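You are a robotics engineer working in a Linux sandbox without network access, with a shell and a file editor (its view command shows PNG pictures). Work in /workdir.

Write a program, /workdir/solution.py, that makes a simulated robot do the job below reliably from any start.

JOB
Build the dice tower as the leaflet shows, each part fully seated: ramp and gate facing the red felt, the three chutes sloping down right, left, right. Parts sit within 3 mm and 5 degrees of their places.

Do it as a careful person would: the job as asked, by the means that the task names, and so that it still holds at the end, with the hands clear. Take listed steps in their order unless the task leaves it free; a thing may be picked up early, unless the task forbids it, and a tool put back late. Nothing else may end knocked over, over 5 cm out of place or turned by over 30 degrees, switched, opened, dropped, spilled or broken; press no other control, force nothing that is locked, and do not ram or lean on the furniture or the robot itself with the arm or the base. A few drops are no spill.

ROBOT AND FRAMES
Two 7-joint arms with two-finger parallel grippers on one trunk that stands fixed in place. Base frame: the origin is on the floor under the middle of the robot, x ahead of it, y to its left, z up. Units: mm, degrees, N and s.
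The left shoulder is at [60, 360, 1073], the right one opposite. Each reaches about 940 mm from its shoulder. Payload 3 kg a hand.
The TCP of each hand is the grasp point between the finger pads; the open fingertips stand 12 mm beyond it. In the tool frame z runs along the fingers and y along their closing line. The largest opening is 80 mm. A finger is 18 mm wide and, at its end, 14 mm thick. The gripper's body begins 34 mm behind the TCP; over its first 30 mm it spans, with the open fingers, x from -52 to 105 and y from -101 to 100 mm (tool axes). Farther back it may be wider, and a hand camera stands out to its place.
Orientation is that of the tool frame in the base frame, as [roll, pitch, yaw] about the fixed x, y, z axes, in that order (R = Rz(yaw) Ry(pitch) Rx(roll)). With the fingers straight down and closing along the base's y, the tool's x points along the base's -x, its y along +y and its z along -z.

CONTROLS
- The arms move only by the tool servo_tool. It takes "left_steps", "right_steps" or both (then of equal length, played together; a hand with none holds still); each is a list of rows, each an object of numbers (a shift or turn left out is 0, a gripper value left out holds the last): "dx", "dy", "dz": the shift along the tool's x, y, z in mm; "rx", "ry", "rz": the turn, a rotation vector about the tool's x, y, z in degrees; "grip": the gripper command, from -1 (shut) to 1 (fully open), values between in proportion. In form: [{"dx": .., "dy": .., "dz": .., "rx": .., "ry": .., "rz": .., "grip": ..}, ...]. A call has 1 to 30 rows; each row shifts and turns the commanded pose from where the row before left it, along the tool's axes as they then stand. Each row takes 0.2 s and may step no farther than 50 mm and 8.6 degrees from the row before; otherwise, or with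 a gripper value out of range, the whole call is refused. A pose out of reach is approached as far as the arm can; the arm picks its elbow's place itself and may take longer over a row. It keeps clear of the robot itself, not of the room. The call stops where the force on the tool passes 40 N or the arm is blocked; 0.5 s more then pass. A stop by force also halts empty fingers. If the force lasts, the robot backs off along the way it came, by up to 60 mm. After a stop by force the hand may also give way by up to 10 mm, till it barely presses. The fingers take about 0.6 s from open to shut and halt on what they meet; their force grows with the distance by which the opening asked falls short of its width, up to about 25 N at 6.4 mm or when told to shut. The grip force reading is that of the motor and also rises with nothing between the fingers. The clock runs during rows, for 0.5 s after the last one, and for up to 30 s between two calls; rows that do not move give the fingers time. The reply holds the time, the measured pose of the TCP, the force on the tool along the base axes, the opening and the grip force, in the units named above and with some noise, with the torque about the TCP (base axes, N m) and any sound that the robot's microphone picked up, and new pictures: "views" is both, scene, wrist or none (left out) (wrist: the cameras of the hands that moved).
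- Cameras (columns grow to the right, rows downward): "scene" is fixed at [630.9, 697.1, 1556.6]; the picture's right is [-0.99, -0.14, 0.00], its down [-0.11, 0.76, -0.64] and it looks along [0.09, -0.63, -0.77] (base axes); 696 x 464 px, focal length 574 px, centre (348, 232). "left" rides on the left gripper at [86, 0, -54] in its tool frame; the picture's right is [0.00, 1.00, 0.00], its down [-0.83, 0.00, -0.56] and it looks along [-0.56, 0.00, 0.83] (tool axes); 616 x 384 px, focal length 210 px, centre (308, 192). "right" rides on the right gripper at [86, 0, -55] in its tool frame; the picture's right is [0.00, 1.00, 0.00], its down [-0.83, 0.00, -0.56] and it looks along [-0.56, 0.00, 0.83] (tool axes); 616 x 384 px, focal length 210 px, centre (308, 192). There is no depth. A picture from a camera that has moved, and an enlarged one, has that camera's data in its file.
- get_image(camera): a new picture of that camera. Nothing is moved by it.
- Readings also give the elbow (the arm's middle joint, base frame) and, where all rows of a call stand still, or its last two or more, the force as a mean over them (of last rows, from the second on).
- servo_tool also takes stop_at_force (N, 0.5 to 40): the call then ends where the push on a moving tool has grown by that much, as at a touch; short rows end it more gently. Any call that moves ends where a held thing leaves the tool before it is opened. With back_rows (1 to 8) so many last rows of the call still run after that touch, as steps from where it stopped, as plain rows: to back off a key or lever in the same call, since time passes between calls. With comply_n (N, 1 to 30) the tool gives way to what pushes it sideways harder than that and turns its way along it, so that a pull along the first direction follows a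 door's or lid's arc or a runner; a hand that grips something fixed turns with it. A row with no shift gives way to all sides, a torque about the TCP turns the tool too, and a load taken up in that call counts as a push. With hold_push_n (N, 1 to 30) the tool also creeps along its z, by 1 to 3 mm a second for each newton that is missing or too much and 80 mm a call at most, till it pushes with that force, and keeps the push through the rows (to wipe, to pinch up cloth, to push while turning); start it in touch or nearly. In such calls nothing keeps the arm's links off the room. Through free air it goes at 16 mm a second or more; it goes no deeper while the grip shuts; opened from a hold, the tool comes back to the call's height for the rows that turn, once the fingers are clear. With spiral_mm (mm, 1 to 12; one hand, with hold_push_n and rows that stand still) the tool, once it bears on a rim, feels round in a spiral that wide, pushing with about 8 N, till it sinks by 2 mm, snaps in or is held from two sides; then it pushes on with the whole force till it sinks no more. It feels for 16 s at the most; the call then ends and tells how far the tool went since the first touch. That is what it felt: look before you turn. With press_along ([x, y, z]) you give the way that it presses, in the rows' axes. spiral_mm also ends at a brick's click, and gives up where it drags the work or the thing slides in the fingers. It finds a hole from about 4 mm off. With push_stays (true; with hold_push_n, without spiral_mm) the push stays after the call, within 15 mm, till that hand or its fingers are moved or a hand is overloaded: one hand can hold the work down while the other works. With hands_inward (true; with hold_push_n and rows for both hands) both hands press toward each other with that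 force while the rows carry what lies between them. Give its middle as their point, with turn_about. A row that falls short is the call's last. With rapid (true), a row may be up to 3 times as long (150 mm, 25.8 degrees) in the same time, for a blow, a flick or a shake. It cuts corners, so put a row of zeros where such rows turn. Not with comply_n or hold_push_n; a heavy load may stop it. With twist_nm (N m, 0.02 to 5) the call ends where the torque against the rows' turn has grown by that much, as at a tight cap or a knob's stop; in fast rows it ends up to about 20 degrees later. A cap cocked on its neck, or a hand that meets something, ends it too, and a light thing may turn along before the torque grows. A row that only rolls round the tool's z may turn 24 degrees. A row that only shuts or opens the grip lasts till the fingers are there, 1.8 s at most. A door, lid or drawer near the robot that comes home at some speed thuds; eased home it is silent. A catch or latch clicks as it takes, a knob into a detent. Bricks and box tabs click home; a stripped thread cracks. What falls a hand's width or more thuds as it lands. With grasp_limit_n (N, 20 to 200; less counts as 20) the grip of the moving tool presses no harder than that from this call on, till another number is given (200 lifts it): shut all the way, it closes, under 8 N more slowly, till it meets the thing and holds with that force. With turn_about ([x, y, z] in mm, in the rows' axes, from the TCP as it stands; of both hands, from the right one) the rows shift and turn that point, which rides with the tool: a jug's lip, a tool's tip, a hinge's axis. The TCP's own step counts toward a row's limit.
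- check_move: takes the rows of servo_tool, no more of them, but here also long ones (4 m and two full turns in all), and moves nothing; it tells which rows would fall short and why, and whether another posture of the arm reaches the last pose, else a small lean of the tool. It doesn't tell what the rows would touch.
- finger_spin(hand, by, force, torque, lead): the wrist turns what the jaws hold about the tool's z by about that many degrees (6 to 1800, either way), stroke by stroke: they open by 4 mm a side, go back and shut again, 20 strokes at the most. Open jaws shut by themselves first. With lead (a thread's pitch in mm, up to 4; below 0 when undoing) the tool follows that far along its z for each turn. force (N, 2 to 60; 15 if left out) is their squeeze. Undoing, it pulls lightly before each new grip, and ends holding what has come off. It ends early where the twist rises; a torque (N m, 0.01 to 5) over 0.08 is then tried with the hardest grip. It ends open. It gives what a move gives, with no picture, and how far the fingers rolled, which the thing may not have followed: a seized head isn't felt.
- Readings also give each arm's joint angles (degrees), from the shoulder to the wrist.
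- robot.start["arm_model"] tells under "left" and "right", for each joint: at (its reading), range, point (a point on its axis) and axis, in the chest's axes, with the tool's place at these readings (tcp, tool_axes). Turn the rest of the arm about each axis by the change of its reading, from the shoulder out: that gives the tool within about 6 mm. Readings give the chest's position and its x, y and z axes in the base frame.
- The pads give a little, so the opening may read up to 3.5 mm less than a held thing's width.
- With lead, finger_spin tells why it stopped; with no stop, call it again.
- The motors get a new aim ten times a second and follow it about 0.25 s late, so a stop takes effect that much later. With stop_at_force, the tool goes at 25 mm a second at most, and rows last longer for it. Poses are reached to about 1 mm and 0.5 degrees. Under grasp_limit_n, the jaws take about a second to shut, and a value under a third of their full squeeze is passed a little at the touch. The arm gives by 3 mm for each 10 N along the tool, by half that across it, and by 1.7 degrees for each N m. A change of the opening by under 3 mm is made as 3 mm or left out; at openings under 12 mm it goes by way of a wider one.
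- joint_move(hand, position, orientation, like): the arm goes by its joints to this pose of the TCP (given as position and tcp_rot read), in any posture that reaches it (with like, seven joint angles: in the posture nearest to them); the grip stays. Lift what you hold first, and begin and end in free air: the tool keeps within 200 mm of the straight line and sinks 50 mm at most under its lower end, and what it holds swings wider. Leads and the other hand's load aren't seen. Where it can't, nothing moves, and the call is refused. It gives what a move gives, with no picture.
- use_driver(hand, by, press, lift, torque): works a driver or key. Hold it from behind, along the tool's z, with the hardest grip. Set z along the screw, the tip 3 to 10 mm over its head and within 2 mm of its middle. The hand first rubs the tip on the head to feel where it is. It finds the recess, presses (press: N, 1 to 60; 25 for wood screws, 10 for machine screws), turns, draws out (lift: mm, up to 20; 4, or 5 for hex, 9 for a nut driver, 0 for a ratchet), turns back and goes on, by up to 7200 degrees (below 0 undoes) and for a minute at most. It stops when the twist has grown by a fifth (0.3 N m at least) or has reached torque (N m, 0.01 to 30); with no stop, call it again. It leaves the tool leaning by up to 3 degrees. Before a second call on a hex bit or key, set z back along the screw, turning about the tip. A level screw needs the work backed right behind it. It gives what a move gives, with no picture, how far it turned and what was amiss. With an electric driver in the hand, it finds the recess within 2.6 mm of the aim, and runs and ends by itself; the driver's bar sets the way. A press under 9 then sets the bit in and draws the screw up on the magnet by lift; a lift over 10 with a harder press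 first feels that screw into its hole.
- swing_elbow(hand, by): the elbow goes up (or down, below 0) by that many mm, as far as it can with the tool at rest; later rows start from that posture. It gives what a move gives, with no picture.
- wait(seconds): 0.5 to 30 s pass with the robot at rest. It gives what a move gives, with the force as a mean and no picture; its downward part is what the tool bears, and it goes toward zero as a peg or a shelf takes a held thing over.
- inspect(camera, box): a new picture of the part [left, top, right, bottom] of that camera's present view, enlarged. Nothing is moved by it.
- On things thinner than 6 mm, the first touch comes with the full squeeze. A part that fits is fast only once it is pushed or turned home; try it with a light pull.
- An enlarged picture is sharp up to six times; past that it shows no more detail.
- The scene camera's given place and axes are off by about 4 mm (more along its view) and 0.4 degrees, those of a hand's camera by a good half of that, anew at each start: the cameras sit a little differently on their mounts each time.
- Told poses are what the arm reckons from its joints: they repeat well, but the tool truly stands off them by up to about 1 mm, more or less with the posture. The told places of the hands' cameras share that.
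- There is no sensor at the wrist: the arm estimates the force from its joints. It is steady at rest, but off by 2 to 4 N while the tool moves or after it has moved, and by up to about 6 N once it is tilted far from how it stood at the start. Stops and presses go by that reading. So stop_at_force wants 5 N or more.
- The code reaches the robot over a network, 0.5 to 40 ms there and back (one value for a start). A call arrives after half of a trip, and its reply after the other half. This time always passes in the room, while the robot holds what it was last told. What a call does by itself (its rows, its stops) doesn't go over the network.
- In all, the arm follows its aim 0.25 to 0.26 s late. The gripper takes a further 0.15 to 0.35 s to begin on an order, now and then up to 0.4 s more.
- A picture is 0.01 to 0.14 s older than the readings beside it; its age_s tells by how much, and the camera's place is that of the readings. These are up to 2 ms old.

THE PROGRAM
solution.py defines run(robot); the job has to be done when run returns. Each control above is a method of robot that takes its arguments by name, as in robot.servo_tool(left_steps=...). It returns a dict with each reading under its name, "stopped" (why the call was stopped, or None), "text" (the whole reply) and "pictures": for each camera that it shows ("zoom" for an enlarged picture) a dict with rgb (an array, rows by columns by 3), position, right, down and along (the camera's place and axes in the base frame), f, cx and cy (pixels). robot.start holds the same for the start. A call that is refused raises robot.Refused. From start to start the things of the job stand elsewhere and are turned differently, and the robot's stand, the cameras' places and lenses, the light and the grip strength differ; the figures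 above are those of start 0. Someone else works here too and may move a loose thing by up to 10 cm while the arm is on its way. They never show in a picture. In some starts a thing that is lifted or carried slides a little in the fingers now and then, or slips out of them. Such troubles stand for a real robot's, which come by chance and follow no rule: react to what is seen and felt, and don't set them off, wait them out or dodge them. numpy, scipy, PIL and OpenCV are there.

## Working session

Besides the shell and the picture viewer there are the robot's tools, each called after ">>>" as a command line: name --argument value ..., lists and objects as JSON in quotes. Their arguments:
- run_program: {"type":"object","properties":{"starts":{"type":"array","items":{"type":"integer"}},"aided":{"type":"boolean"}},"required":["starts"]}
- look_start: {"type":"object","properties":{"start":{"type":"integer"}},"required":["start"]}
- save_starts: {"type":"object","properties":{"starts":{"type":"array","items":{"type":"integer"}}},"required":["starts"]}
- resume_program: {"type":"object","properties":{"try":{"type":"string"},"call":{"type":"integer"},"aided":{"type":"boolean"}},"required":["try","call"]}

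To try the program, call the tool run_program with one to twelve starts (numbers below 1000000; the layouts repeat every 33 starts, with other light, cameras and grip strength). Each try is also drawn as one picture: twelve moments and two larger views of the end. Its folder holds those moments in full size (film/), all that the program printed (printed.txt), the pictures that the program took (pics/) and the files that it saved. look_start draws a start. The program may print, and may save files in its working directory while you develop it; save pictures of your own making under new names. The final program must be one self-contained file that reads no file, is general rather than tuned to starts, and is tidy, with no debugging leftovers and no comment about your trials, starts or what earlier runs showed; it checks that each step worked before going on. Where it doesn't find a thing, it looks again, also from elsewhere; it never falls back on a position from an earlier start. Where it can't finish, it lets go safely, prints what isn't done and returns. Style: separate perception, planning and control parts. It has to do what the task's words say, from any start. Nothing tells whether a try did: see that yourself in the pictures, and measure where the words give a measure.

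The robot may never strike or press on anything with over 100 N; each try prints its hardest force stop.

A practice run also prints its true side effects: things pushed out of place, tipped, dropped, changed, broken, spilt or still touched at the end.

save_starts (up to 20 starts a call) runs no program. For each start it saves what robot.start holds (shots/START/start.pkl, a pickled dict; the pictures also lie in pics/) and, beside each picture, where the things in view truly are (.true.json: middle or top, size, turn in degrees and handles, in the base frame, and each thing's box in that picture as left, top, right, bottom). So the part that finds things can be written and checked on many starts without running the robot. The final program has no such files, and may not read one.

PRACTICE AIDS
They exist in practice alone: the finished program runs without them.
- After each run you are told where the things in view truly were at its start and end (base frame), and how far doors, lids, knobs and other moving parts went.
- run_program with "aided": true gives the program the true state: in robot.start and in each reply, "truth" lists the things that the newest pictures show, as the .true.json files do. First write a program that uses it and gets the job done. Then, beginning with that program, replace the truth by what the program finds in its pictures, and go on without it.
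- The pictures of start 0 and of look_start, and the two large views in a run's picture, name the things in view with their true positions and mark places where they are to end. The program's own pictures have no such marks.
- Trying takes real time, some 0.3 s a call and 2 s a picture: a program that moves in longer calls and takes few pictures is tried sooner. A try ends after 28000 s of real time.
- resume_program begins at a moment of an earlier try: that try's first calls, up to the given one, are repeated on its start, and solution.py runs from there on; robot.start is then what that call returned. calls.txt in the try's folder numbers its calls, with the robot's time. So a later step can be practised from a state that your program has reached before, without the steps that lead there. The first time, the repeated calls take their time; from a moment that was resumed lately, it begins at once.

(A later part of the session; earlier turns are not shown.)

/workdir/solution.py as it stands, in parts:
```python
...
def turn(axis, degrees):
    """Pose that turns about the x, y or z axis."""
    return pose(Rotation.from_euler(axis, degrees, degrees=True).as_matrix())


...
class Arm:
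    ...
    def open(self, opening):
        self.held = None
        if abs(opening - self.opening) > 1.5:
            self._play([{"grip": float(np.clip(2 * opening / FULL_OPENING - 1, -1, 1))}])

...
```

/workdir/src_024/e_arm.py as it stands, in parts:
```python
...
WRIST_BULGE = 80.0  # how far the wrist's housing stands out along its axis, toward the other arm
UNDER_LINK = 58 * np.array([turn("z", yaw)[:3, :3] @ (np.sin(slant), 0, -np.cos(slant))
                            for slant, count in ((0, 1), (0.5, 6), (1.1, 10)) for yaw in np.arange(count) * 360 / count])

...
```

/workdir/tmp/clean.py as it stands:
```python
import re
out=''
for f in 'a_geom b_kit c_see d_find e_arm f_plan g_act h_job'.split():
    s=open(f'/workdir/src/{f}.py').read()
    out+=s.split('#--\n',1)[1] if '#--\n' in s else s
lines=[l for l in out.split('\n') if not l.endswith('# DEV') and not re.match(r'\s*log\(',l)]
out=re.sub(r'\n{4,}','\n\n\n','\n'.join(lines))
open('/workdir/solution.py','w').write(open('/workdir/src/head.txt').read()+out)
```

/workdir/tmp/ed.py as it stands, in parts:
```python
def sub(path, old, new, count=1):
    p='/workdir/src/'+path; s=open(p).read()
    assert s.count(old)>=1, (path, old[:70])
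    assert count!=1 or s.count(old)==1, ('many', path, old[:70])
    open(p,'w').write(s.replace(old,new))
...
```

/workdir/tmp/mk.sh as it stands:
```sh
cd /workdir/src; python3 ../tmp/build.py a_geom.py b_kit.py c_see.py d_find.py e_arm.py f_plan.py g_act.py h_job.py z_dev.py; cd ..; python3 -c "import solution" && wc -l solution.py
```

```bash
cd /workdir; cat src/c_see.py
```

```text
from b_kit import *
#--


# ======================================================================================
# Perception: pictures
# ======================================================================================

MAT_CHROMA = np.array([-0.38, -0.16])  # log(red / green) and log(blue / green) in neutral light
ROOM_CHROMA = np.array([0.03, -0.06])


def soft(value, width):
    """Near 1 where the value is above zero, near 0 below."""
    return 0.5 + 0.5 * np.tanh(value / width)


class Camera:
    """What has been learnt of a camera: the error of its told place and its colour cast."""

    def __init__(self):
        self.mount = np.eye(4)
        self.cast = np.zeros(2)
        self.table = ROOM_CHROMA


class Picture:
    """A picture, its camera's pose and the robot's hand in it."""

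    def __init__(self, data, camera, tool=None, opening=0.0):
        right = unit(np.asarray(data["right"], float))
        along = unit(data["along"] - right * (right @ data["along"]))
        position = data["position"] if tool is None else apply(tool, LENS[:3, 3])
        self.told = pose(np.c_[right, np.cross(along, right), along], position)
        self.camera, self.tool = camera, tool
        self.focal, self.centre = float(data["f"]), np.array([data["cx"], data["cy"]]) - 0.5
        self.rgb = np.asarray(data["rgb"], np.float32)
        self.size = np.array(self.rgb.shape[1::-1])
        self.tone = cv2.GaussianBlur(np.sqrt(self.rgb + 8) / 6, (0, 0), 0.6)
        self.hand = None
        if tool is not None:
            blocks = hand_boxes(opening)[:2 * len(FINGER) + 1]
            padded = [block + np.sign(block - block.mean(0)) * [1.5, 0.5, 1.5] for block in blocks]
            self.hand = Body(Blocks(padded), tool)
        self._colours = {}

    @property
    def pose(self):
        return self.told @ self.camera.mount

    @property
    def origin(self):
        return self.pose[:3, 3]

    def project(self, points):
        local = apply(inverse(self.pose), points)
        return local[..., :2] / np.maximum(local[..., 2:], 1e-3) * self.focal + self.centre

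    def rays(self, pixels):
        flat = (np.asarray(pixels) - self.centre) / self.focal
        return unit(np.concatenate([flat, np.ones_like(flat[..., :1])], -1)) @ self.pose[:3, :3].T

    def contains(self, pixels):
        return np.all((pixels > 2) & (pixels < self.size - 3), axis=-1)

    def sees(self, points, others):
        """Which points are in the picture, and hidden neither by those bodies nor by the hand."""
        seen = self.contains(self.project(points))
        for other in list(others) + [self.hand] * (self.hand is not None):
            if seen.any():
                seen[seen] = ~other.hides(self.origin, points[seen])
        return seen

    def outline(self, bodies):
        """Mask of the pixels that the bodies cover."""
        mask = np.zeros(self.size[::-1], np.uint8)
        for body in bodies:
            for block in body.shape.blocks:
                pixels = self.project(apply(body.pose, block)).clip(-20000, 20000)
                cv2.fillConvexPoly(mask, cv2.convexHull(pixels.round().astype(np.int32)), 1)
        return mask > 0

    def chroma(self):
        logs = np.log(cv2.GaussianBlur(self.rgb, (0, 0), 0.8) + 12)
        return logs[..., 0] - logs[..., 1], logs[..., 2] - logs[..., 1], logs.mean(2)

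    def colour(self, name):
        """For each pixel, from 0 to 1, how well it suits that colour."""
        key = (*self.camera.cast, *self.camera.table)
        if key not in self._colours:
            red, blue, _ = self.chroma()
            off_table = np.hypot(red - self.camera.table[0], blue - self.camera.table[1])
            red, blue = red - self.camera.cast[0], blue - self.camera.cast[1]
            glaring = soft(self.rgb[..., 0] - 205, 10) * soft(-0.205 - blue, 0.025)
            maps = {"orange": np.maximum(soft(red - 0.2, 0.08) * soft(-0.16 - blue, 0.05), glaring),
                    "purple": soft(blue - 0.13, 0.04) * soft(red + 0.25, 0.05),
                    "red": soft(red - 0.22, 0.06) * soft(0.15 - np.abs(blue), 0.04),
                    "green": soft(-0.23 - red, 0.05) * soft(-0.06 - blue, 0.03),
                    "grey": soft(0.22 - np.abs(red + 0.01), 0.05) * soft(0.2 - np.abs(blue + 0.06), 0.04),
                    "table": soft(0.035 - off_table, 0.012),
                    "pale": soft(self.rgb.min(2) - 105, 25) * soft(red + 0.1, 0.05)}
            self._colours = {key: {name: value.astype(np.float32) for name, value in maps.items()}}
        return self._colours[key][name]

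    def unblocked(self):
        """1 for the pixels that the robot's own hand leaves free, else 0."""
        return 1 - self.outline([self.hand] if self.hand else []).astype(np.float32)


def sample(image, pixels):
    """The image's values at an array (rows, columns, 2) of pixel positions."""
    return cv2.remap(image, np.ascontiguousarray(pixels, np.float32), None, cv2.INTER_LINEAR,
                     borderMode=cv2.BORDER_REPLICATE)


# ======================================================================================
# Perception: fitting a shape's edges to those in pictures
# ======================================================================================

class EdgeMatch:
    """A body's visible edge points in one picture, each with the picture's edges near it.

    offsets (mm across the edge) and strengths (0 to 1) hold a few candidates for each point.
    """

    CANDIDATES = 5

    def __init__(self, body, picture, others, reach):
        self.picture = picture
        points, tangents = apply(body.pose, body.shape.edges), body.shape.tangents @ body.pose[:3, :3].T
        seen = picture.sees(points, besides(others, body))
        for other in besides(others, body):
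            if other.middle[2] > body.middle[2] and np.linalg.norm(other.middle - body.middle) < 55:
                seen &= other.shape.outside(apply(inverse(other.pose), points + UP)) > 0.8
        self.points = points[:0]
        if seen.any():
            self._keep_visible(body, points[seen], tangents[seen])
        if len(self.points):
            self._find_edges(body.shape, reach)

    def _keep_visible(self, body, points, tangents):
        """Looks just past each point on both sides: an edge shows where the two looks differ."""
        origin = self.picture.origin
        across = unit(np.cross(tangents, points - origin))
        hits = [body.cast(origin, unit(points + side * 0.15 * across - origin)) for side in (-1, 1)]
        depth = np.minimum([hit[0] for hit in hits], 1e5)
        normals = np.array([hit[1] for hit in hits])
        paint = np.where(depth < 1e5, np.array(body.shape.paint)[[hit[2] for hit in hits]], "")
        bent = (normals[0] * normals[1]).sum(1) < 0.97
        keep = depth.min(0) > np.linalg.norm(points - origin, axis=1) - 1.0
        keep &= (paint[0] != paint[1]) | ((paint[0] != "") & (bent | (np.abs(depth[0] - depth[1]) > 2)))
        self.points, self.across, self.tangents = points[keep], across[keep], tangents[keep]
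        self.paint = paint[:, keep]
        lighter = np.diff(normals[:, keep, 2], axis=0)[0]
        same = self.paint[0] == self.paint[1]
        self.lighter = np.where(same & (np.abs(lighter) > 0.5), np.sign(lighter), 0)
        self.upward = normals[:, keep, 2] > 0.5
        length = np.linalg.norm(np.cross(self.tangents, unit(self.points - origin)), axis=1)
        self.weights = length * np.where(same & (self.lighter == 0), 0.35, 1.0)

    def _find_edges(self, shape, reach):
        picture = self.picture
        pixels = picture.project(self.points)
        along = picture.project(self.points + self.tangents) - pixels
        normal = unit(along)[:, ::-1] * [1, -1]
        scale = ((picture.project(self.points + self.across) - pixels) * normal).sum(1)
        normal *= np.sign(scale)[:, None]
        self.pixel = 1 / np.abs(scale)
        half = int(reach / np.median(self.pixel)) + 5
        steps = np.arange(-half, half + 1.0)
        line = pixels[:, None] + normal[:, None] * steps[:, None]
        tone = np.mean([sample(picture.tone, line + slide * along[:, None]) for slide in (-0.8, -0.4, 0, 0.4, 0.8)], 0)
        change = tone[:, 2:] - tone[:, :-2]
        contrast = np.linalg.norm(change, axis=2)
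        strength = contrast ** 2 / (contrast ** 2 + 0.07 ** 2)
        strength *= np.where(change.sum(2) * self.lighter[:, None] < 0, 0.25, 1)
        pale = np.pad(sample(picture.colour("pale"), line), ((0, 0), (1, 1)), mode="edge")
        for colour in set(shape.paint):
            suits = np.pad(sample(picture.colour(colour), line), ((0, 0), (1, 1)), mode="edge")
            for side, beside in ((0, np.s_[:, :-4]), (1, np.s_[:, 4:])):
                own = (self.paint[side] == colour)[:, None]
                foreign = (self.paint[1 - side] == colour)[:, None] & ~own
                shining = np.maximum(suits[beside], 0.8 * pale[beside] * self.upward[side][:, None])
                strength *= np.where(own, 0.15 + 0.85 * shining, np.where(foreign, 1 - 0.4 * suits[beside], 1))
        before, here, after = contrast[:, :-2], contrast[:, 1:-1], contrast[:, 2:]
        offsets = steps[2:-2] + 0.5 * (before - after) / np.minimum(before - 2 * here + after, -1e-6)
        strength = strength[:, 1:-1] * ((here > before) & (here >= after))
        nearness = 1 - 0.5 * np.abs(steps[2:-2]) / half
        best = np.argsort(-strength * nearness, axis=1)[:, :self.CANDIDATES]
        self.offsets = np.take_along_axis(offsets, best, 1).clip(-half, half) * self.pixel[:, None]
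        self.strengths = np.take_along_axis(strength, best, 1)

    def slopes(self, pivot):
        """How each point's offset grows with a twist of the body about the pivot."""
        return np.c_[self.across, np.cross(self.points - pivot, self.across)]


def match_edges(bodies, pictures, others, reach):
    others = besides(others, *bodies) + list(bodies)
    matches = [EdgeMatch(body, picture, others, reach) for picture in pictures for body in bodies]
    return [match for match in matches if len(match.points)]


def stacked(matches, name):
    return np.concatenate([getattr(match, name) for match in matches])


def agreement(residuals, strengths, widths):
    return strengths * np.exp(-0.5 * (residuals / widths[:, None]) ** 2)


def solve_offsets(matches, slopes, prior, pull, spread, tries):
    """The change of parameters that lays the most edge points on picture edges.

    Robust least squares with a shrinking catch width, from several first guesses at once.
    prior is the information matrix of the parameters and pull their expected change.
    """
    every = slice(None, None, len(slopes) // 900 + 1 if tries > 1 else 1)
    offsets, strengths, weights, pixel = (stacked(matches, name)[every].astype(np.float32)
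                                          for name in ("offsets", "strengths", "weights", "pixel"))
    slopes = slopes[every]
    finest = np.maximum(0.8 * pixel, 0.2)
    worth = 0.1 * weights
    scatter = np.linalg.inv(slopes.T @ slopes / len(slopes) / spread ** 2 * 3 + prior)
    guesses = np.random.default_rng(0).standard_normal((tries, len(pull))) @ np.linalg.cholesky(scatter).T
    guesses[0] = 0
    products = (slopes[:, :, None] * slopes[:, None, :]).reshape(len(slopes), -1)
    for width in np.geomspace(0.6 * spread, 0.2 * spread, 9):
        widths = np.maximum(finest, width)
        residuals = offsets - (guesses @ slopes.T).astype(np.float32)[..., None]
        likeness = agreement(residuals, strengths, widths)
        best = likeness.argmax(2)[..., None]
        trust = np.take_along_axis(likeness, best, 2)[..., 0] * worth / widths ** 2
        errors = np.take_along_axis(residuals, best, 2)[..., 0]
        normal = (trust @ products).reshape(tries, len(pull), -1) + prior
        guesses += np.linalg.solve(normal, ((trust * errors) @ slopes + (pull - guesses) @ prior)[..., None])[..., 0]
    likeness = agreement(offsets - (guesses @ slopes.T)[..., None], strengths, widths).max(2)
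    merit = likeness @ worth - 0.5 * np.einsum("ki,ij,kj->k", guesses - pull, prior, guesses - pull)
    return guesses[merit.argmax()]


def doubt(shifts, turns, axes=np.eye(3)):
    """Information matrix of a pose known to within these mm and degrees along the given axes."""
    both = np.kron(np.eye(2), axes)
    return both @ np.diag(1 / np.r_[np.broadcast_to(shifts, 3), np.radians(np.broadcast_to(turns, 3))] ** 2) @ both.T


MOUNT_DOUBT = doubt((2.5, 2.5, 5), 0.4)


def move_together(bodies, where):
    """Moves the bodies as one, so that the first comes to that pose."""
    change = where @ inverse(bodies[0].pose)
    for body in bodies:
        body.pose = change @ body.pose


def fit(bodies, pictures, others=(), prior=doubt(8, 10), spreads=(4, 1.5, 0.6), cameras=()):
    """Moves the bodies as one till their edges lie on those in the pictures.

    The mounts of the given cameras are corrected along with them. Returns how well they match.
    """
    expected = bodies[0].pose
    priors = block_diag(prior, *[MOUNT_DOUBT] * len(cameras))
    for spread in spreads:
        matches = match_edges(bodies, pictures, others, 2 * spread)
        if not matches:
            return 0.0
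        slopes = np.vstack([np.hstack([match.slopes(bodies[0].pose[:3, 3])] + [
            -match.slopes(match.picture.origin) @ np.kron(np.eye(2), match.picture.told[:3, :3])
            * (match.picture.camera is camera) for camera in cameras]) for match in matches])
        pull = np.concatenate([twist_between(bodies[0].pose, expected)]
                              + [twist_between(camera.mount, np.eye(4)) for camera in cameras])
        change = solve_offsets(matches, slopes, priors, pull, spread, 24 if spread > 1 else 1).reshape(-1, 6)
        move_together(bodies, nudged(bodies[0].pose, change[0]))
        for camera, twist in zip(cameras, change[1:]):
            camera.mount = nudged(camera.mount, twist)
    return match_score(bodies, pictures, others)[0]


def match_score(bodies, pictures, others=(), slack=0.35):
    """The share of the bodies' visible edges that the pictures bear out, and how many those are."""
    matches = match_edges(bodies, pictures, others, 2 * slack)
    if not matches:
        return 0.0, 0.0
    widths, weights = np.maximum(0.8 * stacked(matches, "pixel"), slack), stacked(matches, "weights")
    likeness = agreement(stacked(matches, "offsets"), stacked(matches, "strengths"), widths).max(1)
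    return float(likeness @ weights / weights.sum()), float(weights.sum())
```

```bash
cd /workdir/tmp; python - <<'E'
from ed import *
sub('e_arm.py','''UNDER_LINK = 58 * np.array([turn("z", yaw)[:3, :3] @ (np.sin(slant), 0, -np.cos(slant))
                            for slant, count in ((0, 1), (0.5, 6), (1.1, 10)) for yaw in np.arange(count) * 360 / count])''',
'''UNDER_LINK = 58 * np.array([turn("z", yaw)[:3, :3] @ (np.sin(slant), 0, -np.cos(slant))
                            for slant, apart in ((0, 360), (0.5, 60), (1.1, 36)) for yaw in range(0, 360, apart)])''')
E
python clean.py; awk 'length>120{print FILENAME": "FNR": "length}' ../solution.py; bash mk.sh; cat ok.py
```

```text
2032 solution.py
import sys,re,numpy as np
# paste-free check is not possible: truth is only in the tool reply; this summarises the logs
for r in sys.argv[1:]:
    L=open(f'/workdir/runs/{r}/log.txt').read().split('\n')
    seats=[np.array(re.search(r'\] \[(.*?)\]',l).group(1).split(),float) for l in L if l.startswith('  seat')]
    placed=[np.array(re.search(r'\[(.*?)\]',l).group(1).split(),float) for l in L if l.startswith('  placed')]
    ps=[float(l.split()[1]) for l in L if l.startswith('  placed')]
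    hand=[float(l.split()[2]) for l in L if l.startswith('  in hand')]
    tw=[float(l.split()[1]) for l in L if l.startswith('  tower')]
    part=[float(l.split()[1]) for l in L if l.startswith('  part')]
    print(r,'retries',sum(s[2]>1.5 for s in seats),'maxoff %.1f'%max([np.hypot(*p[:2]) for p in placed]+[0]),'min placed %.2f hand %.2f tower %.2f part %.2f'%(min(ps+[1]),min(hand+[1]),min(tw+[1]),min(part+[1])),'chk',sum('check_move' in l for l in L),'ref',sum('REFUSED' in l for l in L),'aside',sum(' aside ' in l for l in L),L[-2])
```

>>> run_program --starts '[111,112,113,114,115,116,117,118,119,120,121,122]'

```text
start 111: the program ran to its end; ended at 526 s after 336 calls; force stops 0; side effects: none; picture: runs/024_start111/film.png
truly, at the start (base frame, mm): dice tower base middle [719.0, 66.0, 760.0], turned -86.0 degrees; dice ramp middle [584.0, 200.0, 765.0], turned 169.0 degrees; gatehouse middle [879.0, -122.0, 777.0], turned 93.0 degrees; dice chute middle [696.0, 154.0, 761.0], turned 3.0 degrees; tower storey middle [732.0, 289.0, 767.0], turned 103.0 degrees; dice chute middle [748.0, -161.0, 761.0], turned -48.0 degrees; tower storey middle [829.0, 303.0, 767.0], turned 26.0 degrees; dice chute middle [648.0, -125.0, 761.0], turned -14.0 degrees; tower crown middle [729.0, -48.0, 762.0], turned -81.0 degrees; dice fence middle [575.0, 323.0, 763.0], turned -73.0 degrees; dice tower work board middle [722.0, 67.0, 744.0], turned -86.0 degrees
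truly, at the end (base frame, mm): dice tower base middle [717.0, 67.0, 760.0], turned -87.0 degrees; dice ramp middle [765.0, 69.0, 770.0], turned -87.0 degrees; gatehouse middle [765.0, 69.0, 782.0], turned -87.0 degrees; dice chute middle [765.0, 69.0, 817.0], turned -87.0 degrees; tower storey middle [765.0, 68.0, 889.0], turned 93.0 degrees; dice chute middle [765.0, 68.0, 913.0], turned -87.0 degrees; tower storey middle [765.0, 69.0, 841.0], turned -87.0 degrees; dice chute middle [765.0, 68.0, 865.0], turned 93.0 degrees; tower crown middle [764.0, 68.0, 932.0], turned -178.0 degrees; dice fence middle [644.0, 63.0, 768.0], turned -87.0 degrees
Looking again: a part slipped out of the fingers

start 112: the program ran to its end; ended at 425 s after 278 calls; force stops 0; side effects: none; picture: runs/024_start112/film.png
truly, at the start (base frame, mm): dice tower base middle [702.0, 66.0, 760.0], turned -92.0 degrees; dice ramp middle [570.0, 185.0, 765.0], turned -101.0 degrees; gatehouse middle [765.0, -169.0, 777.0], turned 19.0 degrees; dice chute middle [690.0, 161.0, 761.0], turned -94.0 degrees; tower storey middle [806.0, 173.0, 767.0], turned -85.0 degrees; dice chute middle [667.0, -179.0, 761.0], turned 144.0 degrees; tower storey middle [825.0, 275.0, 767.0], turned -10.0 degrees; dice chute middle [604.0, -46.0, 761.0], turned 4.0 degrees; tower crown middle [698.0, -22.0, 762.0], turned 6.0 degrees; dice fence middle [701.0, 313.0, 763.0], turned -61.0 degrees; dice tower work board middle [705.0, 66.0, 744.0], turned -92.0 degrees
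truly, at the end (base frame, mm): dice tower base middle [701.0, 65.0, 760.0], turned -92.0 degrees; dice ramp middle [749.0, 64.0, 770.0], turned -92.0 degrees; gatehouse middle [749.0, 64.0, 782.0], turned -91.0 degrees; dice chute middle [749.0, 64.0, 817.0], turned -92.0 degrees; tower storey middle [750.0, 64.0, 841.0], turned -2.0 degrees; dice chute middle [749.0, 64.0, 913.0], turned -92.0 degrees; tower storey middle [750.0, 64.0, 889.0], turned -2.0 degrees; dice chute middle [750.0, 64.0, 865.0], turned 88.0 degrees; tower crown middle [749.0, 64.0, 932.0], turned -92.0 degrees; dice fence middle [629.0, 67.0, 768.0], turned -91.0 degrees

start 113: the program ran to its end; ended at 402 s after 264 calls; force stops 0; side effects: none; picture: runs/024_start113/film.png
truly, at the start (base frame, mm): dice tower base middle [712.0, 80.0, 760.0], turned -90.0 degrees; dice ramp middle [569.0, 137.0, 765.0], turned -20.0 degrees; gatehouse middle [812.0, -148.0, 777.0], turned -141.0 degrees; dice chute middle [715.0, 190.0, 761.0], turned -95.0 degrees; tower storey middle [813.0, 190.0, 767.0], turned -83.0 degrees; dice chute middle [684.0, -196.0, 761.0], turned -67.0 degrees; tower storey middle [799.0, 333.0, 767.0], turned -73.0 degrees; dice chute middle [562.0, -34.0, 761.0], turned 165.0 degrees; tower crown middle [732.0, -14.0, 762.0], turned 83.0 degrees; dice fence middle [693.0, 286.0, 763.0], turned -54.0 degrees; dice tower work board middle [715.0, 80.0, 744.0], turned -90.0 degrees
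truly, at the end (base frame, mm): dice tower base middle [713.0, 80.0, 760.0], turned -90.0 degrees; dice ramp middle [760.0, 79.0, 770.0], turned -90.0 degrees; gatehouse middle [760.0, 79.0, 782.0], turned -90.0 degrees; dice chute middle [761.0, 80.0, 913.0], turned -90.0 degrees; tower storey middle [761.0, 80.0, 889.0], turned 0.0 degrees; dice chute middle [761.0, 80.0, 865.0], turned 90.0 degrees; tower storey middle [760.0, 79.0, 841.0], turned 0.0 degrees; dice chute middle [760.0, 79.0, 817.0], turned -90.0 degrees; tower crown middle [760.0, 80.0, 932.0], turned 0.0 degrees; dice fence middle [640.0, 79.0, 768.0], turned -90.0 degrees

start 114: the program ran to its end; ended at 454 s after 288 calls; force stops 0; side effects: none; picture: runs/024_start114/film.png
truly, at the start (base frame, mm): dice tower base middle [715.0, 56.0, 760.0], turned -85.0 degrees; dice ramp middle [629.0, 169.0, 765.0], turned 43.0 degrees; gatehouse middle [681.0, -178.0, 777.0], turned 67.0 degrees; dice chute middle [708.0, 143.0, 761.0], turned -92.0 degrees; tower storey middle [561.0, 53.0, 767.0], turned 144.0 degrees; dice chute middle [799.0, -147.0, 761.0], turned -173.0 degrees; tower storey middle [555.0, 284.0, 767.0], turned 54.0 degrees; dice chute middle [559.0, -68.0, 760.0], turned 142.0 degrees; tower crown middle [712.0, -78.0, 762.0], turned 148.0 degrees; dice fence middle [839.0, 287.0, 763.0], turned 147.0 degrees; dice tower work board middle [718.0, 56.0, 744.0], turned -85.0 degrees
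truly, at the end (base frame, mm): dice tower base middle [715.0, 56.0, 760.0], turned -85.0 degrees; dice ramp middle [762.0, 59.0, 770.0], turned -86.0 degrees; gatehouse middle [762.0, 59.0, 782.0], turned -86.0 degrees; dice chute middle [762.0, 59.0, 817.0], turned -86.0 degrees; tower storey middle [762.0, 59.0, 841.0], turned 4.0 degrees; dice chute middle [761.0, 59.0, 913.0], turned -86.0 degrees; tower storey middle [762.0, 59.0, 889.0], turned -86.0 degrees; dice chute middle [762.0, 59.0, 865.0], turned 94.0 degrees; tower crown middle [761.0, 59.0, 932.0], turned 5.0 degrees; dice fence middle [642.0, 50.0, 768.0], turned -85.0 degrees

start 115: the program ran to its end; ended at 494 s after 305 calls; force stops 0; side effects: none; picture: runs/024_start115/film.png
truly, at the start (base frame, mm): dice tower base middle [723.0, 85.0, 760.0], turned -92.0 degrees; dice ramp middle [616.0, 262.0, 765.0], turned 152.0 degrees; gatehouse middle [823.0, -158.0, 777.0], turned -174.0 degrees; dice chute middle [737.0, 215.0, 761.0], turned 173.0 degrees; tower storey middle [609.0, 352.0, 767.0], turned -151.0 degrees; dice chute middle [718.0, -125.0, 761.0], turned -88.0 degrees; tower storey middle [577.0, 99.0, 767.0], turned 53.0 degrees; dice chute middle [581.0, -83.0, 761.0], turned -126.0 degrees; tower crown middle [730.0, -215.0, 759.0], turned 131.0 degrees; dice fence middle [809.0, 343.0, 763.0], turned 52.0 degrees; dice tower work board middle [725.0, 85.0, 744.0], turned -92.0 degrees
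truly, at the end (base frame, mm): dice tower base middle [723.0, 85.0, 760.0], turned -92.0 degrees; dice ramp middle [771.0, 83.0, 770.0], turned -92.0 degrees; gatehouse middle [771.0, 83.0, 782.0], turned -92.0 degrees; dice chute middle [770.0, 83.0, 865.0], turned 88.0 degrees; tower storey middle [770.0, 83.0, 841.0], turned -2.0 degrees; dice chute middle [770.0, 84.0, 913.0], turned -92.0 degrees; tower storey middle [770.0, 84.0, 889.0], turned -92.0 degrees; dice chute middle [770.0, 83.0, 817.0], turned -92.0 degrees; tower crown middle [770.0, 83.0, 932.0], turned -92.0 degrees; dice fence middle [651.0, 88.0, 768.0], turned 88.0 degrees
Looking again: a part slipped out of the fingers

start 116: the program ran to its end; ended at 386 s after 253 calls; force stops 0; side effects: none; picture: runs/024_start116/film.png
truly, at the start (base frame, mm): dice tower base middle [718.0, 62.0, 760.0], turned -91.0 degrees; dice ramp middle [577.0, 269.0, 765.0], turned -85.0 degrees; gatehouse middle [669.0, -50.0, 777.0], turned 70.0 degrees; dice chute middle [727.0, 223.0, 761.0], turned -108.0 degrees; tower storey middle [820.0, 170.0, 767.0], turned -84.0 degrees; dice chute middle [733.0, -150.0, 761.0], turned -8.0 degrees; tower storey middle [728.0, 311.0, 767.0], turned -6.0 degrees; dice chute middle [571.0, -13.0, 761.0], turned 25.0 degrees; tower crown middle [848.0, -150.0, 762.0], turned -8.0 degrees; dice fence middle [584.0, 58.0, 763.0], turned -29.0 degrees; dice tower work board middle [721.0, 62.0, 744.0], turned -91.0 degrees
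truly, at the end (base frame, mm): dice tower base middle [718.0, 62.0, 760.0], turned -91.0 degrees; dice ramp middle [766.0, 61.0, 770.0], turned -91.0 degrees; gatehouse middle [766.0, 61.0, 782.0], turned -91.0 degrees; dice chute middle [766.0, 61.0, 865.0], turned 89.0 degrees; tower storey middle [766.0, 61.0, 841.0], turned -1.0 degrees; dice chute middle [765.0, 61.0, 913.0], turned -91.0 degrees; tower storey middle [766.0, 61.0, 889.0], turned -91.0 degrees; dice chute middle [766.0, 61.0, 817.0], turned -91.0 degrees; tower crown middle [765.0, 61.0, 932.0], turned -1.0 degrees; dice fence middle [645.0, 63.0, 768.0], turned -91.0 degrees

start 117: the program ran to its end; ended at 429 s after 270 calls; force stops 0; side effects: none; picture: runs/024_start117/film.png
truly, at the start (base frame, mm): dice tower base middle [712.0, 80.0, 760.0], turned -90.0 degrees; dice ramp middle [546.0, 182.0, 763.0], turned 55.0 degrees; gatehouse middle [813.0, -35.0, 777.0], turned -96.0 degrees; dice chute middle [715.0, 190.0, 761.0], turned -95.0 degrees; tower storey middle [813.0, 190.0, 767.0], turned -83.0 degrees; dice chute middle [721.0, -212.0, 758.0], turned -179.0 degrees; tower storey middle [589.0, 316.0, 767.0], turned -100.0 degrees; dice chute middle [584.0, -85.0, 761.0], turned 163.0 degrees; tower crown middle [699.0, -129.0, 762.0], turned -84.0 degrees; dice fence middle [757.0, 313.0, 763.0], turned -20.0 degrees; dice tower work board middle [715.0, 80.0, 744.0], turned -90.0 degrees
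truly, at the end (base frame, mm): dice tower base middle [712.0, 80.0, 760.0], turned -90.0 degrees; dice ramp middle [760.0, 80.0, 770.0], turned -90.0 degrees; gatehouse middle [760.0, 80.0, 782.0], turned -90.0 degrees; dice chute middle [760.0, 80.0, 865.0], turned 90.0 degrees; tower storey middle [760.0, 80.0, 841.0], turned -90.0 degrees; dice chute middle [760.0, 80.0, 913.0], turned -90.0 degrees; tower storey middle [760.0, 80.0, 889.0], turned 90.0 degrees; dice chute middle [760.0, 80.0, 817.0], turned -90.0 degrees; tower crown middle [760.0, 80.0, 932.0], turned 180.0 degrees; dice fence middle [639.0, 80.0, 768.0], turned -90.0 degrees

start 118: the program ran to its end; ended at 447 s after 282 calls; force stops 0; side effects: none; picture: runs/024_start118/film.png
truly, at the start (base frame, mm): dice tower base middle [732.0, 71.0, 760.0], turned -89.0 degrees; dice ramp middle [572.0, 174.0, 765.0], turned -96.0 degrees; gatehouse middle [835.0, -42.0, 777.0], turned -95.0 degrees; dice chute middle [737.0, 226.0, 761.0], turned -26.0 degrees; tower storey middle [597.0, 318.0, 767.0], turned 97.0 degrees; dice chute middle [744.0, -76.0, 761.0], turned 174.0 degrees; tower storey middle [577.0, 51.0, 767.0], turned 116.0 degrees; dice chute middle [601.0, -40.0, 761.0], turned -76.0 degrees; tower crown middle [828.0, -183.0, 762.0], turned -3.0 degrees; dice fence middle [809.0, 301.0, 763.0], turned -20.0 degrees; dice tower work board middle [734.0, 71.0, 744.0], turned -89.0 degrees
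truly, at the end (base frame, mm): dice tower base middle [732.0, 70.0, 760.0], turned -89.0 degrees; dice ramp middle [779.0, 71.0, 770.0], turned -89.0 degrees; gatehouse middle [779.0, 71.0, 782.0], turned -89.0 degrees; dice chute middle [779.0, 71.0, 817.0], turned -89.0 degrees; tower storey middle [778.0, 71.0, 841.0], turned -89.0 degrees; dice chute middle [778.0, 71.0, 913.0], turned -89.0 degrees; tower storey middle [778.0, 71.0, 889.0], turned 1.0 degrees; dice chute middle [778.0, 71.0, 865.0], turned 91.0 degrees; tower crown middle [778.0, 71.0, 932.0], turned -89.0 degrees; dice fence middle [659.0, 69.0, 768.0], turned 91.0 degrees

start 119: the program ran to its end; ended at 456 s after 300 calls; force stops 0; side effects: none; picture: runs/024_start119/film.png
truly, at the start (base frame, mm): dice tower base middle [723.0, 71.0, 760.0], turned -90.0 degrees; dice ramp middle [594.0, 119.0, 765.0], turned -152.0 degrees; gatehouse middle [813.0, -140.0, 777.0], turned 108.0 degrees; dice chute middle [718.0, 192.0, 761.0], turned -52.0 degrees; tower storey middle [841.0, 278.0, 767.0], turned -115.0 degrees; dice chute middle [671.0, -181.0, 761.0], turned 113.0 degrees; tower storey middle [570.0, 274.0, 767.0], turned -124.0 degrees; dice chute middle [564.0, -120.0, 761.0], turned 37.0 degrees; tower crown middle [731.0, -34.0, 762.0], turned 18.0 degrees; dice fence middle [832.0, 340.0, 763.0], turned 173.0 degrees; dice tower work board middle [725.0, 71.0, 744.0], turned -90.0 degrees
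truly, at the end (base frame, mm): dice tower base middle [723.0, 71.0, 760.0], turned -90.0 degrees; dice ramp middle [770.0, 71.0, 770.0], turned -90.0 degrees; gatehouse middle [770.0, 71.0, 782.0], turned -90.0 degrees; dice chute middle [771.0, 70.0, 913.0], turned -90.0 degrees; tower storey middle [770.0, 71.0, 889.0], turned -90.0 degrees; dice chute middle [770.0, 71.0, 865.0], turned 90.0 degrees; tower storey middle [770.0, 71.0, 841.0], turned 90.0 degrees; dice chute middle [770.0, 71.0, 817.0], turned -90.0 degrees; tower crown middle [771.0, 71.0, 932.0], turned 0.0 degrees; dice fence middle [650.0, 71.0, 768.0], turned -90.0 degrees

start 120: the program ran to its end; ended at 617 s after 387 calls; force stops 0; side effects: none; picture: runs/024_start120/film.png
truly, at the start (base frame, mm): dice tower base middle [721.0, 79.0, 760.0], turned -85.0 degrees; dice ramp middle [542.0, 208.0, 763.0], turned -16.0 degrees; gatehouse middle [700.0, -137.0, 777.0], turned -43.0 degrees; dice chute middle [714.0, 189.0, 761.0], turned -90.0 degrees; tower storey middle [588.0, 20.0, 767.0], turned -168.0 degrees; dice chute middle [799.0, -137.0, 761.0], turned 146.0 degrees; tower storey middle [871.0, 299.0, 766.0], turned 73.0 degrees; dice chute middle [605.0, -120.0, 761.0], turned -175.0 degrees; tower crown middle [734.0, -35.0, 762.0], turned -80.0 degrees; dice fence middle [691.0, 278.0, 763.0], turned -123.0 degrees; dice tower work board middle [724.0, 79.0, 744.0], turned -85.0 degrees
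truly, at the end (base frame, mm): dice tower base middle [721.0, 79.0, 760.0], turned -85.0 degrees; dice ramp middle [769.0, 83.0, 770.0], turned -85.0 degrees; gatehouse middle [769.0, 83.0, 782.0], turned -85.0 degrees; dice chute middle [769.0, 82.0, 913.0], turned -86.0 degrees; tower storey middle [769.0, 83.0, 841.0], turned -175.0 degrees; dice chute middle [769.0, 82.0, 865.0], turned 95.0 degrees; tower storey middle [769.0, 82.0, 889.0], turned 4.0 degrees; dice chute middle [769.0, 83.0, 817.0], turned -85.0 degrees; tower crown middle [769.0, 82.0, 932.0], turned -86.0 degrees; dice fence middle [649.0, 73.0, 768.0], turned -85.0 degrees
Looking again: a part slipped out of the fingers
Looking again: the storey is not where it should be
Looking again: a part slipped out of the fingers

start 121: the program ran to its end; ended at 381 s after 255 calls; force stops 0; side effects: none; picture: runs/024_start121/film.png
truly, at the start (base frame, mm): dice tower base middle [712.0, 80.0, 760.0], turned -90.0 degrees; dice ramp middle [597.0, 199.0, 765.0], turned 9.0 degrees; gatehouse middle [760.0, -215.0, 774.0], turned -24.0 degrees; dice chute middle [684.0, 208.0, 761.0], turned -179.0 degrees; tower storey middle [842.0, 286.0, 767.0], turned -10.0 degrees; dice chute middle [715.0, -130.0, 761.0], turned -86.0 degrees; tower storey middle [719.0, 316.0, 767.0], turned 115.0 degrees; dice chute middle [567.0, -11.0, 761.0], turned -34.0 degrees; tower crown middle [690.0, -19.0, 762.0], turned 22.0 degrees; dice fence middle [641.0, 340.0, 763.0], turned -26.0 degrees; dice tower work board middle [715.0, 80.0, 744.0], turned -90.0 degrees
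truly, at the end (base frame, mm): dice tower base middle [713.0, 80.0, 760.0], turned -90.0 degrees; dice ramp middle [760.0, 80.0, 770.0], turned -90.0 degrees; gatehouse middle [761.0, 80.0, 782.0], turned -90.0 degrees; dice chute middle [761.0, 80.0, 817.0], turned -90.0 degrees; tower storey middle [761.0, 80.0, 889.0], turned -90.0 degrees; dice chute middle [761.0, 80.0, 913.0], turned -90.0 degrees; tower storey middle [761.0, 80.0, 841.0], turned -180.0 degrees; dice chute middle [761.0, 80.0, 865.0], turned 90.0 degrees; tower crown middle [761.0, 80.0, 932.0], turned -90.0 degrees; dice fence middle [640.0, 79.0, 768.0], turned -90.0 degrees

start 122: the program ran to its end; ended at 580 s after 352 calls; force stops 0; side effects: none; picture: runs/024_start122/film.png
truly, at the start (base frame, mm): dice tower base middle [726.0, 66.0, 760.0], turned -89.0 degrees; dice ramp middle [614.0, 225.0, 765.0], turned 176.0 degrees; gatehouse middle [719.0, -105.0, 777.0], turned -98.0 degrees; dice chute middle [726.0, 176.0, 761.0], turned -94.0 degrees; tower storey middle [723.0, 253.0, 767.0], turned -173.0 degrees; dice chute middle [704.0, -204.0, 761.0], turned 3.0 degrees; tower storey middle [825.0, 306.0, 767.0], turned 39.0 degrees; dice chute middle [618.0, -78.0, 761.0], turned 27.0 degrees; tower crown middle [822.0, -160.0, 762.0], turned 101.0 degrees; dice fence middle [544.0, 100.0, 749.0], turned 55.0 degrees; dice tower work board middle [728.0, 66.0, 744.0], turned -89.0 degrees
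truly, at the end (base frame, mm): dice tower base middle [725.0, 66.0, 760.0], turned -89.0 degrees; dice ramp middle [772.0, 68.0, 770.0], turned -88.0 degrees; gatehouse middle [772.0, 67.0, 782.0], turned -89.0 degrees; dice chute middle [771.0, 67.0, 913.0], turned -89.0 degrees; tower storey middle [771.0, 67.0, 889.0], turned 91.0 degrees; dice chute middle [771.0, 68.0, 865.0], turned 91.0 degrees; tower storey middle [772.0, 67.0, 841.0], turned 1.0 degrees; dice chute middle [772.0, 68.0, 817.0], turned -89.0 degrees; tower crown middle [771.0, 67.0, 932.0], turned 91.0 degrees; dice fence middle [652.0, 65.0, 768.0], turned -89.0 degrees
Looking again: a part slipped out of the fingers
```

```bash
cd /workdir/tmp; python ok.py $(cd ../runs; ls -d 024_*); python clean.py; cd ..; python - <<'E'
import ast,re,builtins
src=open('solution.py').read()
tree=ast.parse(src)
names=[n.id for n in ast.walk(tree) if isinstance(n,ast.Name) and isinstance(n.ctx,ast.Load)]+[n.attr for n in ast.walk(tree) if isinstance(n,ast.Attribute) and isinstance(n.ctx,ast.Load)]
for n in ast.walk(tree):
    if isinstance(n,(ast.FunctionDef,ast.ClassDef)) and n.name not in names and not n.name.startswith('__'): print('unused def',n.name)
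    if isinstance(n,ast.Name) and isinstance(n.ctx,ast.Store) and n.id not in names and n.id!='_': print('unused var',n.id,n.lineno)
    if isinstance(n,ast.Attribute) and isinstance(n.ctx,ast.Store) and n.attr not in names: print('unused attr',n.attr,n.lineno)
for f in ast.walk(tree):
    if isinstance(f,ast.FunctionDef):
        loads={n.id for n in ast.walk(f) if isinstance(n,ast.Name) and isinstance(n.ctx,ast.Load)}
        for n in ast.walk(f):
            if isinstance(n,ast.Name) and isinstance(n.ctx,ast.Store) and n.id not in loads and n.id!='_': print('local unused',f.name,n.id)
        for a in f.args.args:
            if a.arg not in loads and a.arg!='self': print('arg unused',f.name,a.arg)
defined={n.name for n in ast.walk(tree) if isinstance(n,(ast.FunctionDef,ast.ClassDef))}|{n.id for n in ast.walk(tree) if isinstance(n,ast.Name) and isinstance(n.ctx,ast.Store)}|{a.arg for n in ast.walk(tree) if isinstance(n,ast.arguments) for a in n.args+n.kwonlyargs+[x for x in (n.vararg,n.kwarg) if x]}|{(a.asname or a.name) for n in ast.walk(tree) if isinstance(n,(ast.Import,ast.ImportFrom)) for a in n.names}|{n.name for n in ast.walk(tree) if isinstance(n,ast.ExceptHandler)}
print('undefined',{n.id for n in ast.walk(tree) if isinstance(n,ast.Name)}-defined-set(dir(builtins)))
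E
sed -n 1,30p solution.py; grep -n "print(\|open(" solution.py; grep -n -i "start\b\|trial\|earlier\|run " solution.py | head -20
```

```text
024_start111 retries 1 maxoff 0.9 min placed 1.00 hand 0.57 tower 0.49 part 0.56 chk 0 ref 0 aside 1 cpu 62
024_start112 retries 2 maxoff 0.9 min placed 1.00 hand 0.63 tower 0.53 part 0.64 chk 0 ref 0 aside 0 cpu 43
024_start113 retries 0 maxoff 0.7 min placed 1.00 hand 0.60 tower 0.54 part 0.64 chk 0 ref 0 aside 0 cpu 43
024_start114 retries 2 maxoff 0.6 min placed 1.00 hand 0.53 tower 0.59 part 0.63 chk 0 ref 0 aside 0 cpu 48
024_start115 retries 0 maxoff 0.5 min placed 1.00 hand 0.56 tower 0.63 part 0.56 chk 0 ref 0 aside 1 cpu 75
024_start116 retries 0 maxoff 0.6 min placed 1.00 hand 0.60 tower 0.49 part 0.65 chk 0 ref 0 aside 0 cpu 49
024_start117 retries 1 maxoff 0.7 min placed 1.00 hand 0.58 tower 0.56 part 0.63 chk 0 ref 0 aside 0 cpu 47
024_start118 retries 2 maxoff 0.6 min placed 1.00 hand 0.51 tower 0.50 part 0.47 chk 0 ref 0 aside 0 cpu 45
024_start119 retries 0 maxoff 1.4 min placed 1.00 hand 0.64 tower 0.54 part 0.68 chk 0 ref 0 aside 2 cpu 49
024_start120 retries 0 maxoff 0.8 min placed 1.00 hand 0.52 tower 0.50 part 0.38 chk 0 ref 0 aside 0 cpu 91
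024_start121 retries 0 maxoff 0.4 min placed 1.00 hand 0.62 tower 0.58 part 0.65 chk 0 ref 0 aside 0 cpu 44
024_start122 retries 0 maxoff 1.3 min placed 1.00 hand 0.64 tower 0.50 part 0.73 chk 0 ref 0 aside 2 cpu 108
unused def run
undefined set()
"""Builds the dice tower of the leaflet: ramp, gatehouse, three chutes with storeys between, crown and fence.

Perception fits models of the kit to the pictures of the hands' cameras. Planning chooses an arm, a grasp
and, if need be, a stop on the way for each part. Control carries that out, checks each step by sight
and by feel, and looks round afresh whenever something is not as believed.
"""
import itertools

import cv2
import numpy as np
from scipy import ndimage
from scipy.linalg import block_diag
from scipy.spatial import ConvexHull
from scipy.spatial.transform import Rotation, Slerp

# ======================================================================================
# Geometry: poses are 4 x 4 matrices in mm, angles are in degrees
# ======================================================================================

UP = np.array([0.0, 0.0, 1.0])


def turn(axis, degrees):
    """Pose that turns about the x, y or z axis."""
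    return pose(Rotation.from_euler(axis, degrees, degrees=True).as_matrix())


def shift(x=0.0, y=0.0, z=0.0):
    return pose(position=(x, y, z))

1583:    def open(self, opening):
1649:                print("Looking again:", trouble)
1740:                print("While setting down:", trouble)
1747:                print("The %s arm is not parked: %s" % (arm.hand, trouble))
1805:            arm.open(FULL_OPENING)
1886:        arm.open(opening)
1899:        arm.open(opening)
1956:        arm.open(roomy_opening(relief, arm.tool, arm.width))
1966:        print("Not done:", ", ".join(step.label for step in LEAFLET_STEPS[len(job.world.built):]) or "the last check")
1188:    def __init__(self, start, hand):
1189:        chest = pose(np.array(start["chest axes"]).T, start["chest position"])
1190:        self.shoulder = apply(chest, start["arm_model"][hand]["point"][0])
1341:    def __init__(self, start, world):
1343:        self.reaches = {hand: Reach(start, hand) for hand in HANDS}
1506:        self.robot, self.hand, self.reading = robot, hand, robot.start
1507:        self.reach, self.camera = Reach(robot.start, hand), Camera()
1508:        self.view = Picture(robot.start["pictures"][hand], self.camera, self.tool, self.opening)
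1581:                                             like=self.robot.start[self.hand + "_joint angles"])
1633:        self.planner = Planner(robot.start, self.world)
```

View /workdir/runs/024_start120/film.png

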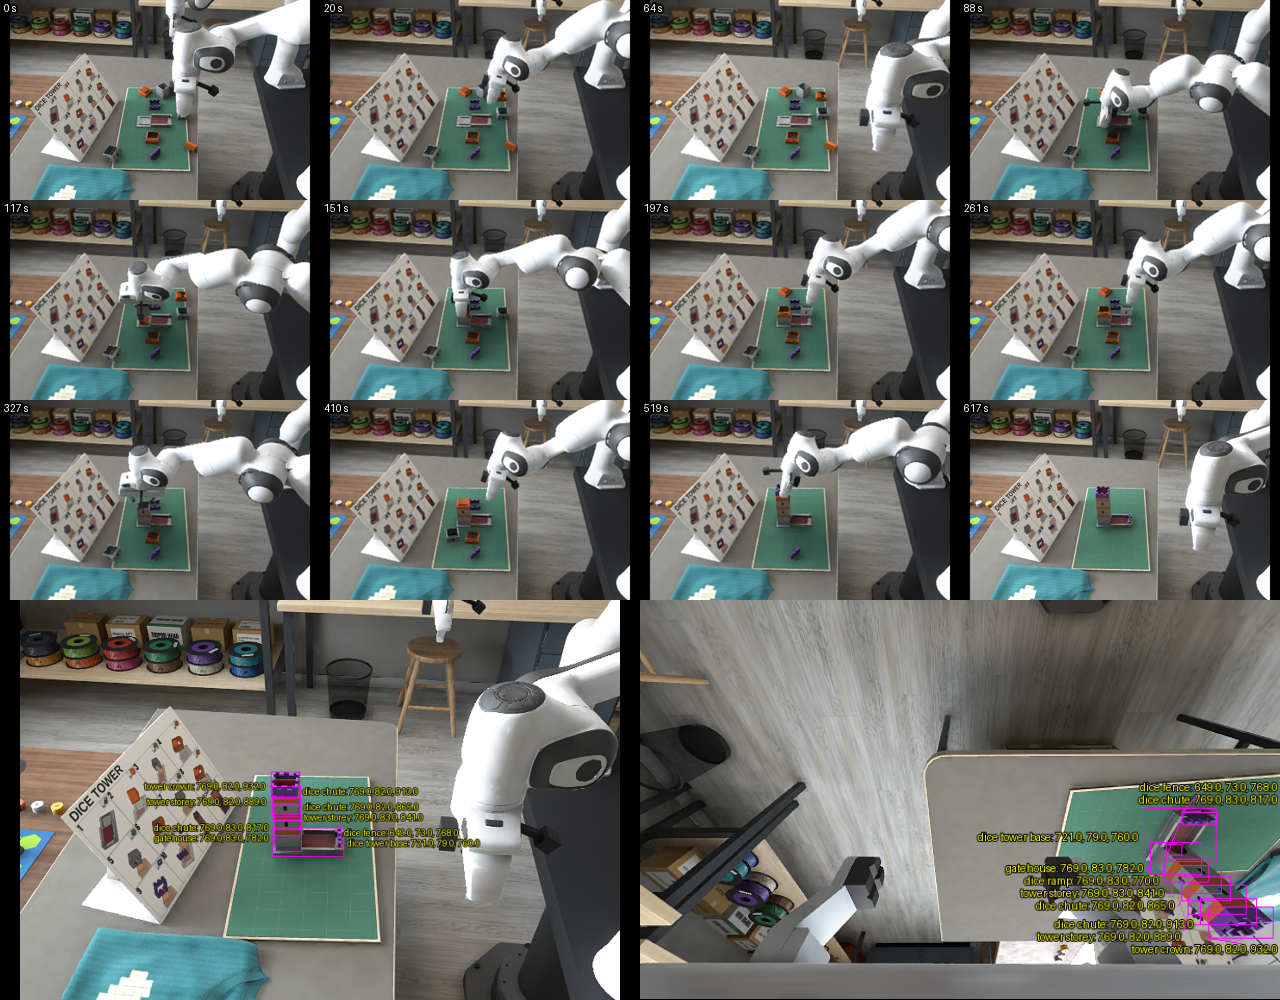

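```bash
cd /workdir; grep -n -B6 -A3 "TROUBLE" runs/024_start120/log.txt | cut -c1-220; grep -n -B3 -A2 "^  part 0.4" runs/024_start118/log.txt | cut -c1-200
```

```text
131-   move l 14 [0.07 0.23 0.12 -0.06 0.13 0.05]  [-2.9 2.9 1.2] 75.9 [12 45 21 101 -12 44 -131]
132-   shut 55.5 42.0 
133-   move l 8 [-0.5 -0.2 0.1 0.0 0.0 0.0]  [-1.3 2.1 -1.4] 55.5 [11 41 22 102 -11 47 -131]
134-    #112 inspect
135-  in hand 0.64 0.89 1 [0.06 0.02 -0.03 -0.06 0.29 0.04]
136-   move l 23 [-103.88 -37.83 -14.08 2.71 -0.74 -48.53] stopped in row 9 (left hand): the held thing left the tool; the commanded pose is now the  [-1.1 0.9 -0.5] 0.0 [13 39 15 93 -3 51 -107]
137:TROUBLE a part slipped out of the fingers
138-   move l 5 [0.0 0.2 -0.48 0.07 0.07 -0.01]  [0.2 1.6 1.0] 0.0 [12 36 16 93 -3 54 -107]
139-   move l 22 [0.21 -0.07 -0.18 -0.1 -0.1 0.21]  [-2.1 1.3 -0.7] 79.8 [17 16 -8 112 4 60 6]
140-    #121 get_image
--
165-   move r 26 [0.0 -0.2 -1.6 0.0 0.0 0.1]  [-1.2 -0.2 -0.2] 80.1 [-18 -31 5 147 3 63 -15]
166-FIRST STOREY storey [668.9 14.2 767.1 y-178.6 l3.1] left final [0.0 -0.61 21.45] lean 8 10 yaw -88 -175
167-   move l 18 [-0.74 0.61 -0.86 -0.05 0.04 0.04]  [-1.0 0.6 -1.3] 79.8 [16 48 19 87 -27 52 -41]
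168-    #153 get_image
169-    #154 inspect
170-  part 0.38 [0.52 -1.72 -1.95 2.71 0.31 -0.03]
171:TROUBLE the storey is not where it should be
172-   move l 7 [0.7 -0.4 -0.04 0.0 -0.0 0.0]  [-1.4 2.2 -1.7] 75.9 [15 40 21 87 -24 60 -44]
173-   move l 14 [-0.09 -0.77 0.32 0.3 -0.0 -0.14]  [-1.7 1.4 0.3] 79.8 [1 16 8 112 -2 60 10]
174-    #160 get_image
--
259-   shut 55.5 41.9 
260-   move l 8 [0.0 -0.3 -0.2 0.0 0.0 0.0]  [-1.0 0.8 -2.0] 55.5 [-3 63 9 65 3 37 -18]
261-    #239 inspect
262-  in hand 0.52 0.96 29 [-0.33 -0.0 0.17 0.02 -0.75 -0.01]
263-  SOUND heard thud
264-   move l 24 [34.74 71.46 -0.1 4.85 6.15 22.14] stopped in row 13 (left hand): the held thing left the tool; the commanded pose is now the [-1.6 1.8 0.2] 0.0 [-8 47 27 80 2 47 -54]
265:TROUBLE a part slipped out of the fingers
266-   move l 5 [-0.4 0.1 -0.15 -0.0 -0.0 -0.0]  [-2.8 -0.1 -1.0] 0.0 [-8 45 27 79 3 48 -54]
267-   move l 24 [0.01 -0.07 -0.38 -0.0 -0.2 -0.1]  [-2.4 -0.5 0.5] 79.8 [-1 16 11 112 -2 59 10]
268-    #248 get_image
249-   move r 9 [0.1 0.24 -0.5 0.0 0.0 0.0]  [0.2 0.2 0.2] 76.3 [15 60 34 55 -46 59 -131]
250-    #203 inspect
251-  tower 0.65 [0.44 -0.46 0.28 0.01 -0.16 0.27]
252:  part 0.47 [0.18 -0.15 0.64 -0.12 -0.21 0.11]
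253-  ways chute [0.0 -0.08 -0.08 -0.03] [0.0 -3.3 -4.46 -2.52]
254-  placed 1.0 [0.35 -0.29 -0.09] -0.23 0.35
```

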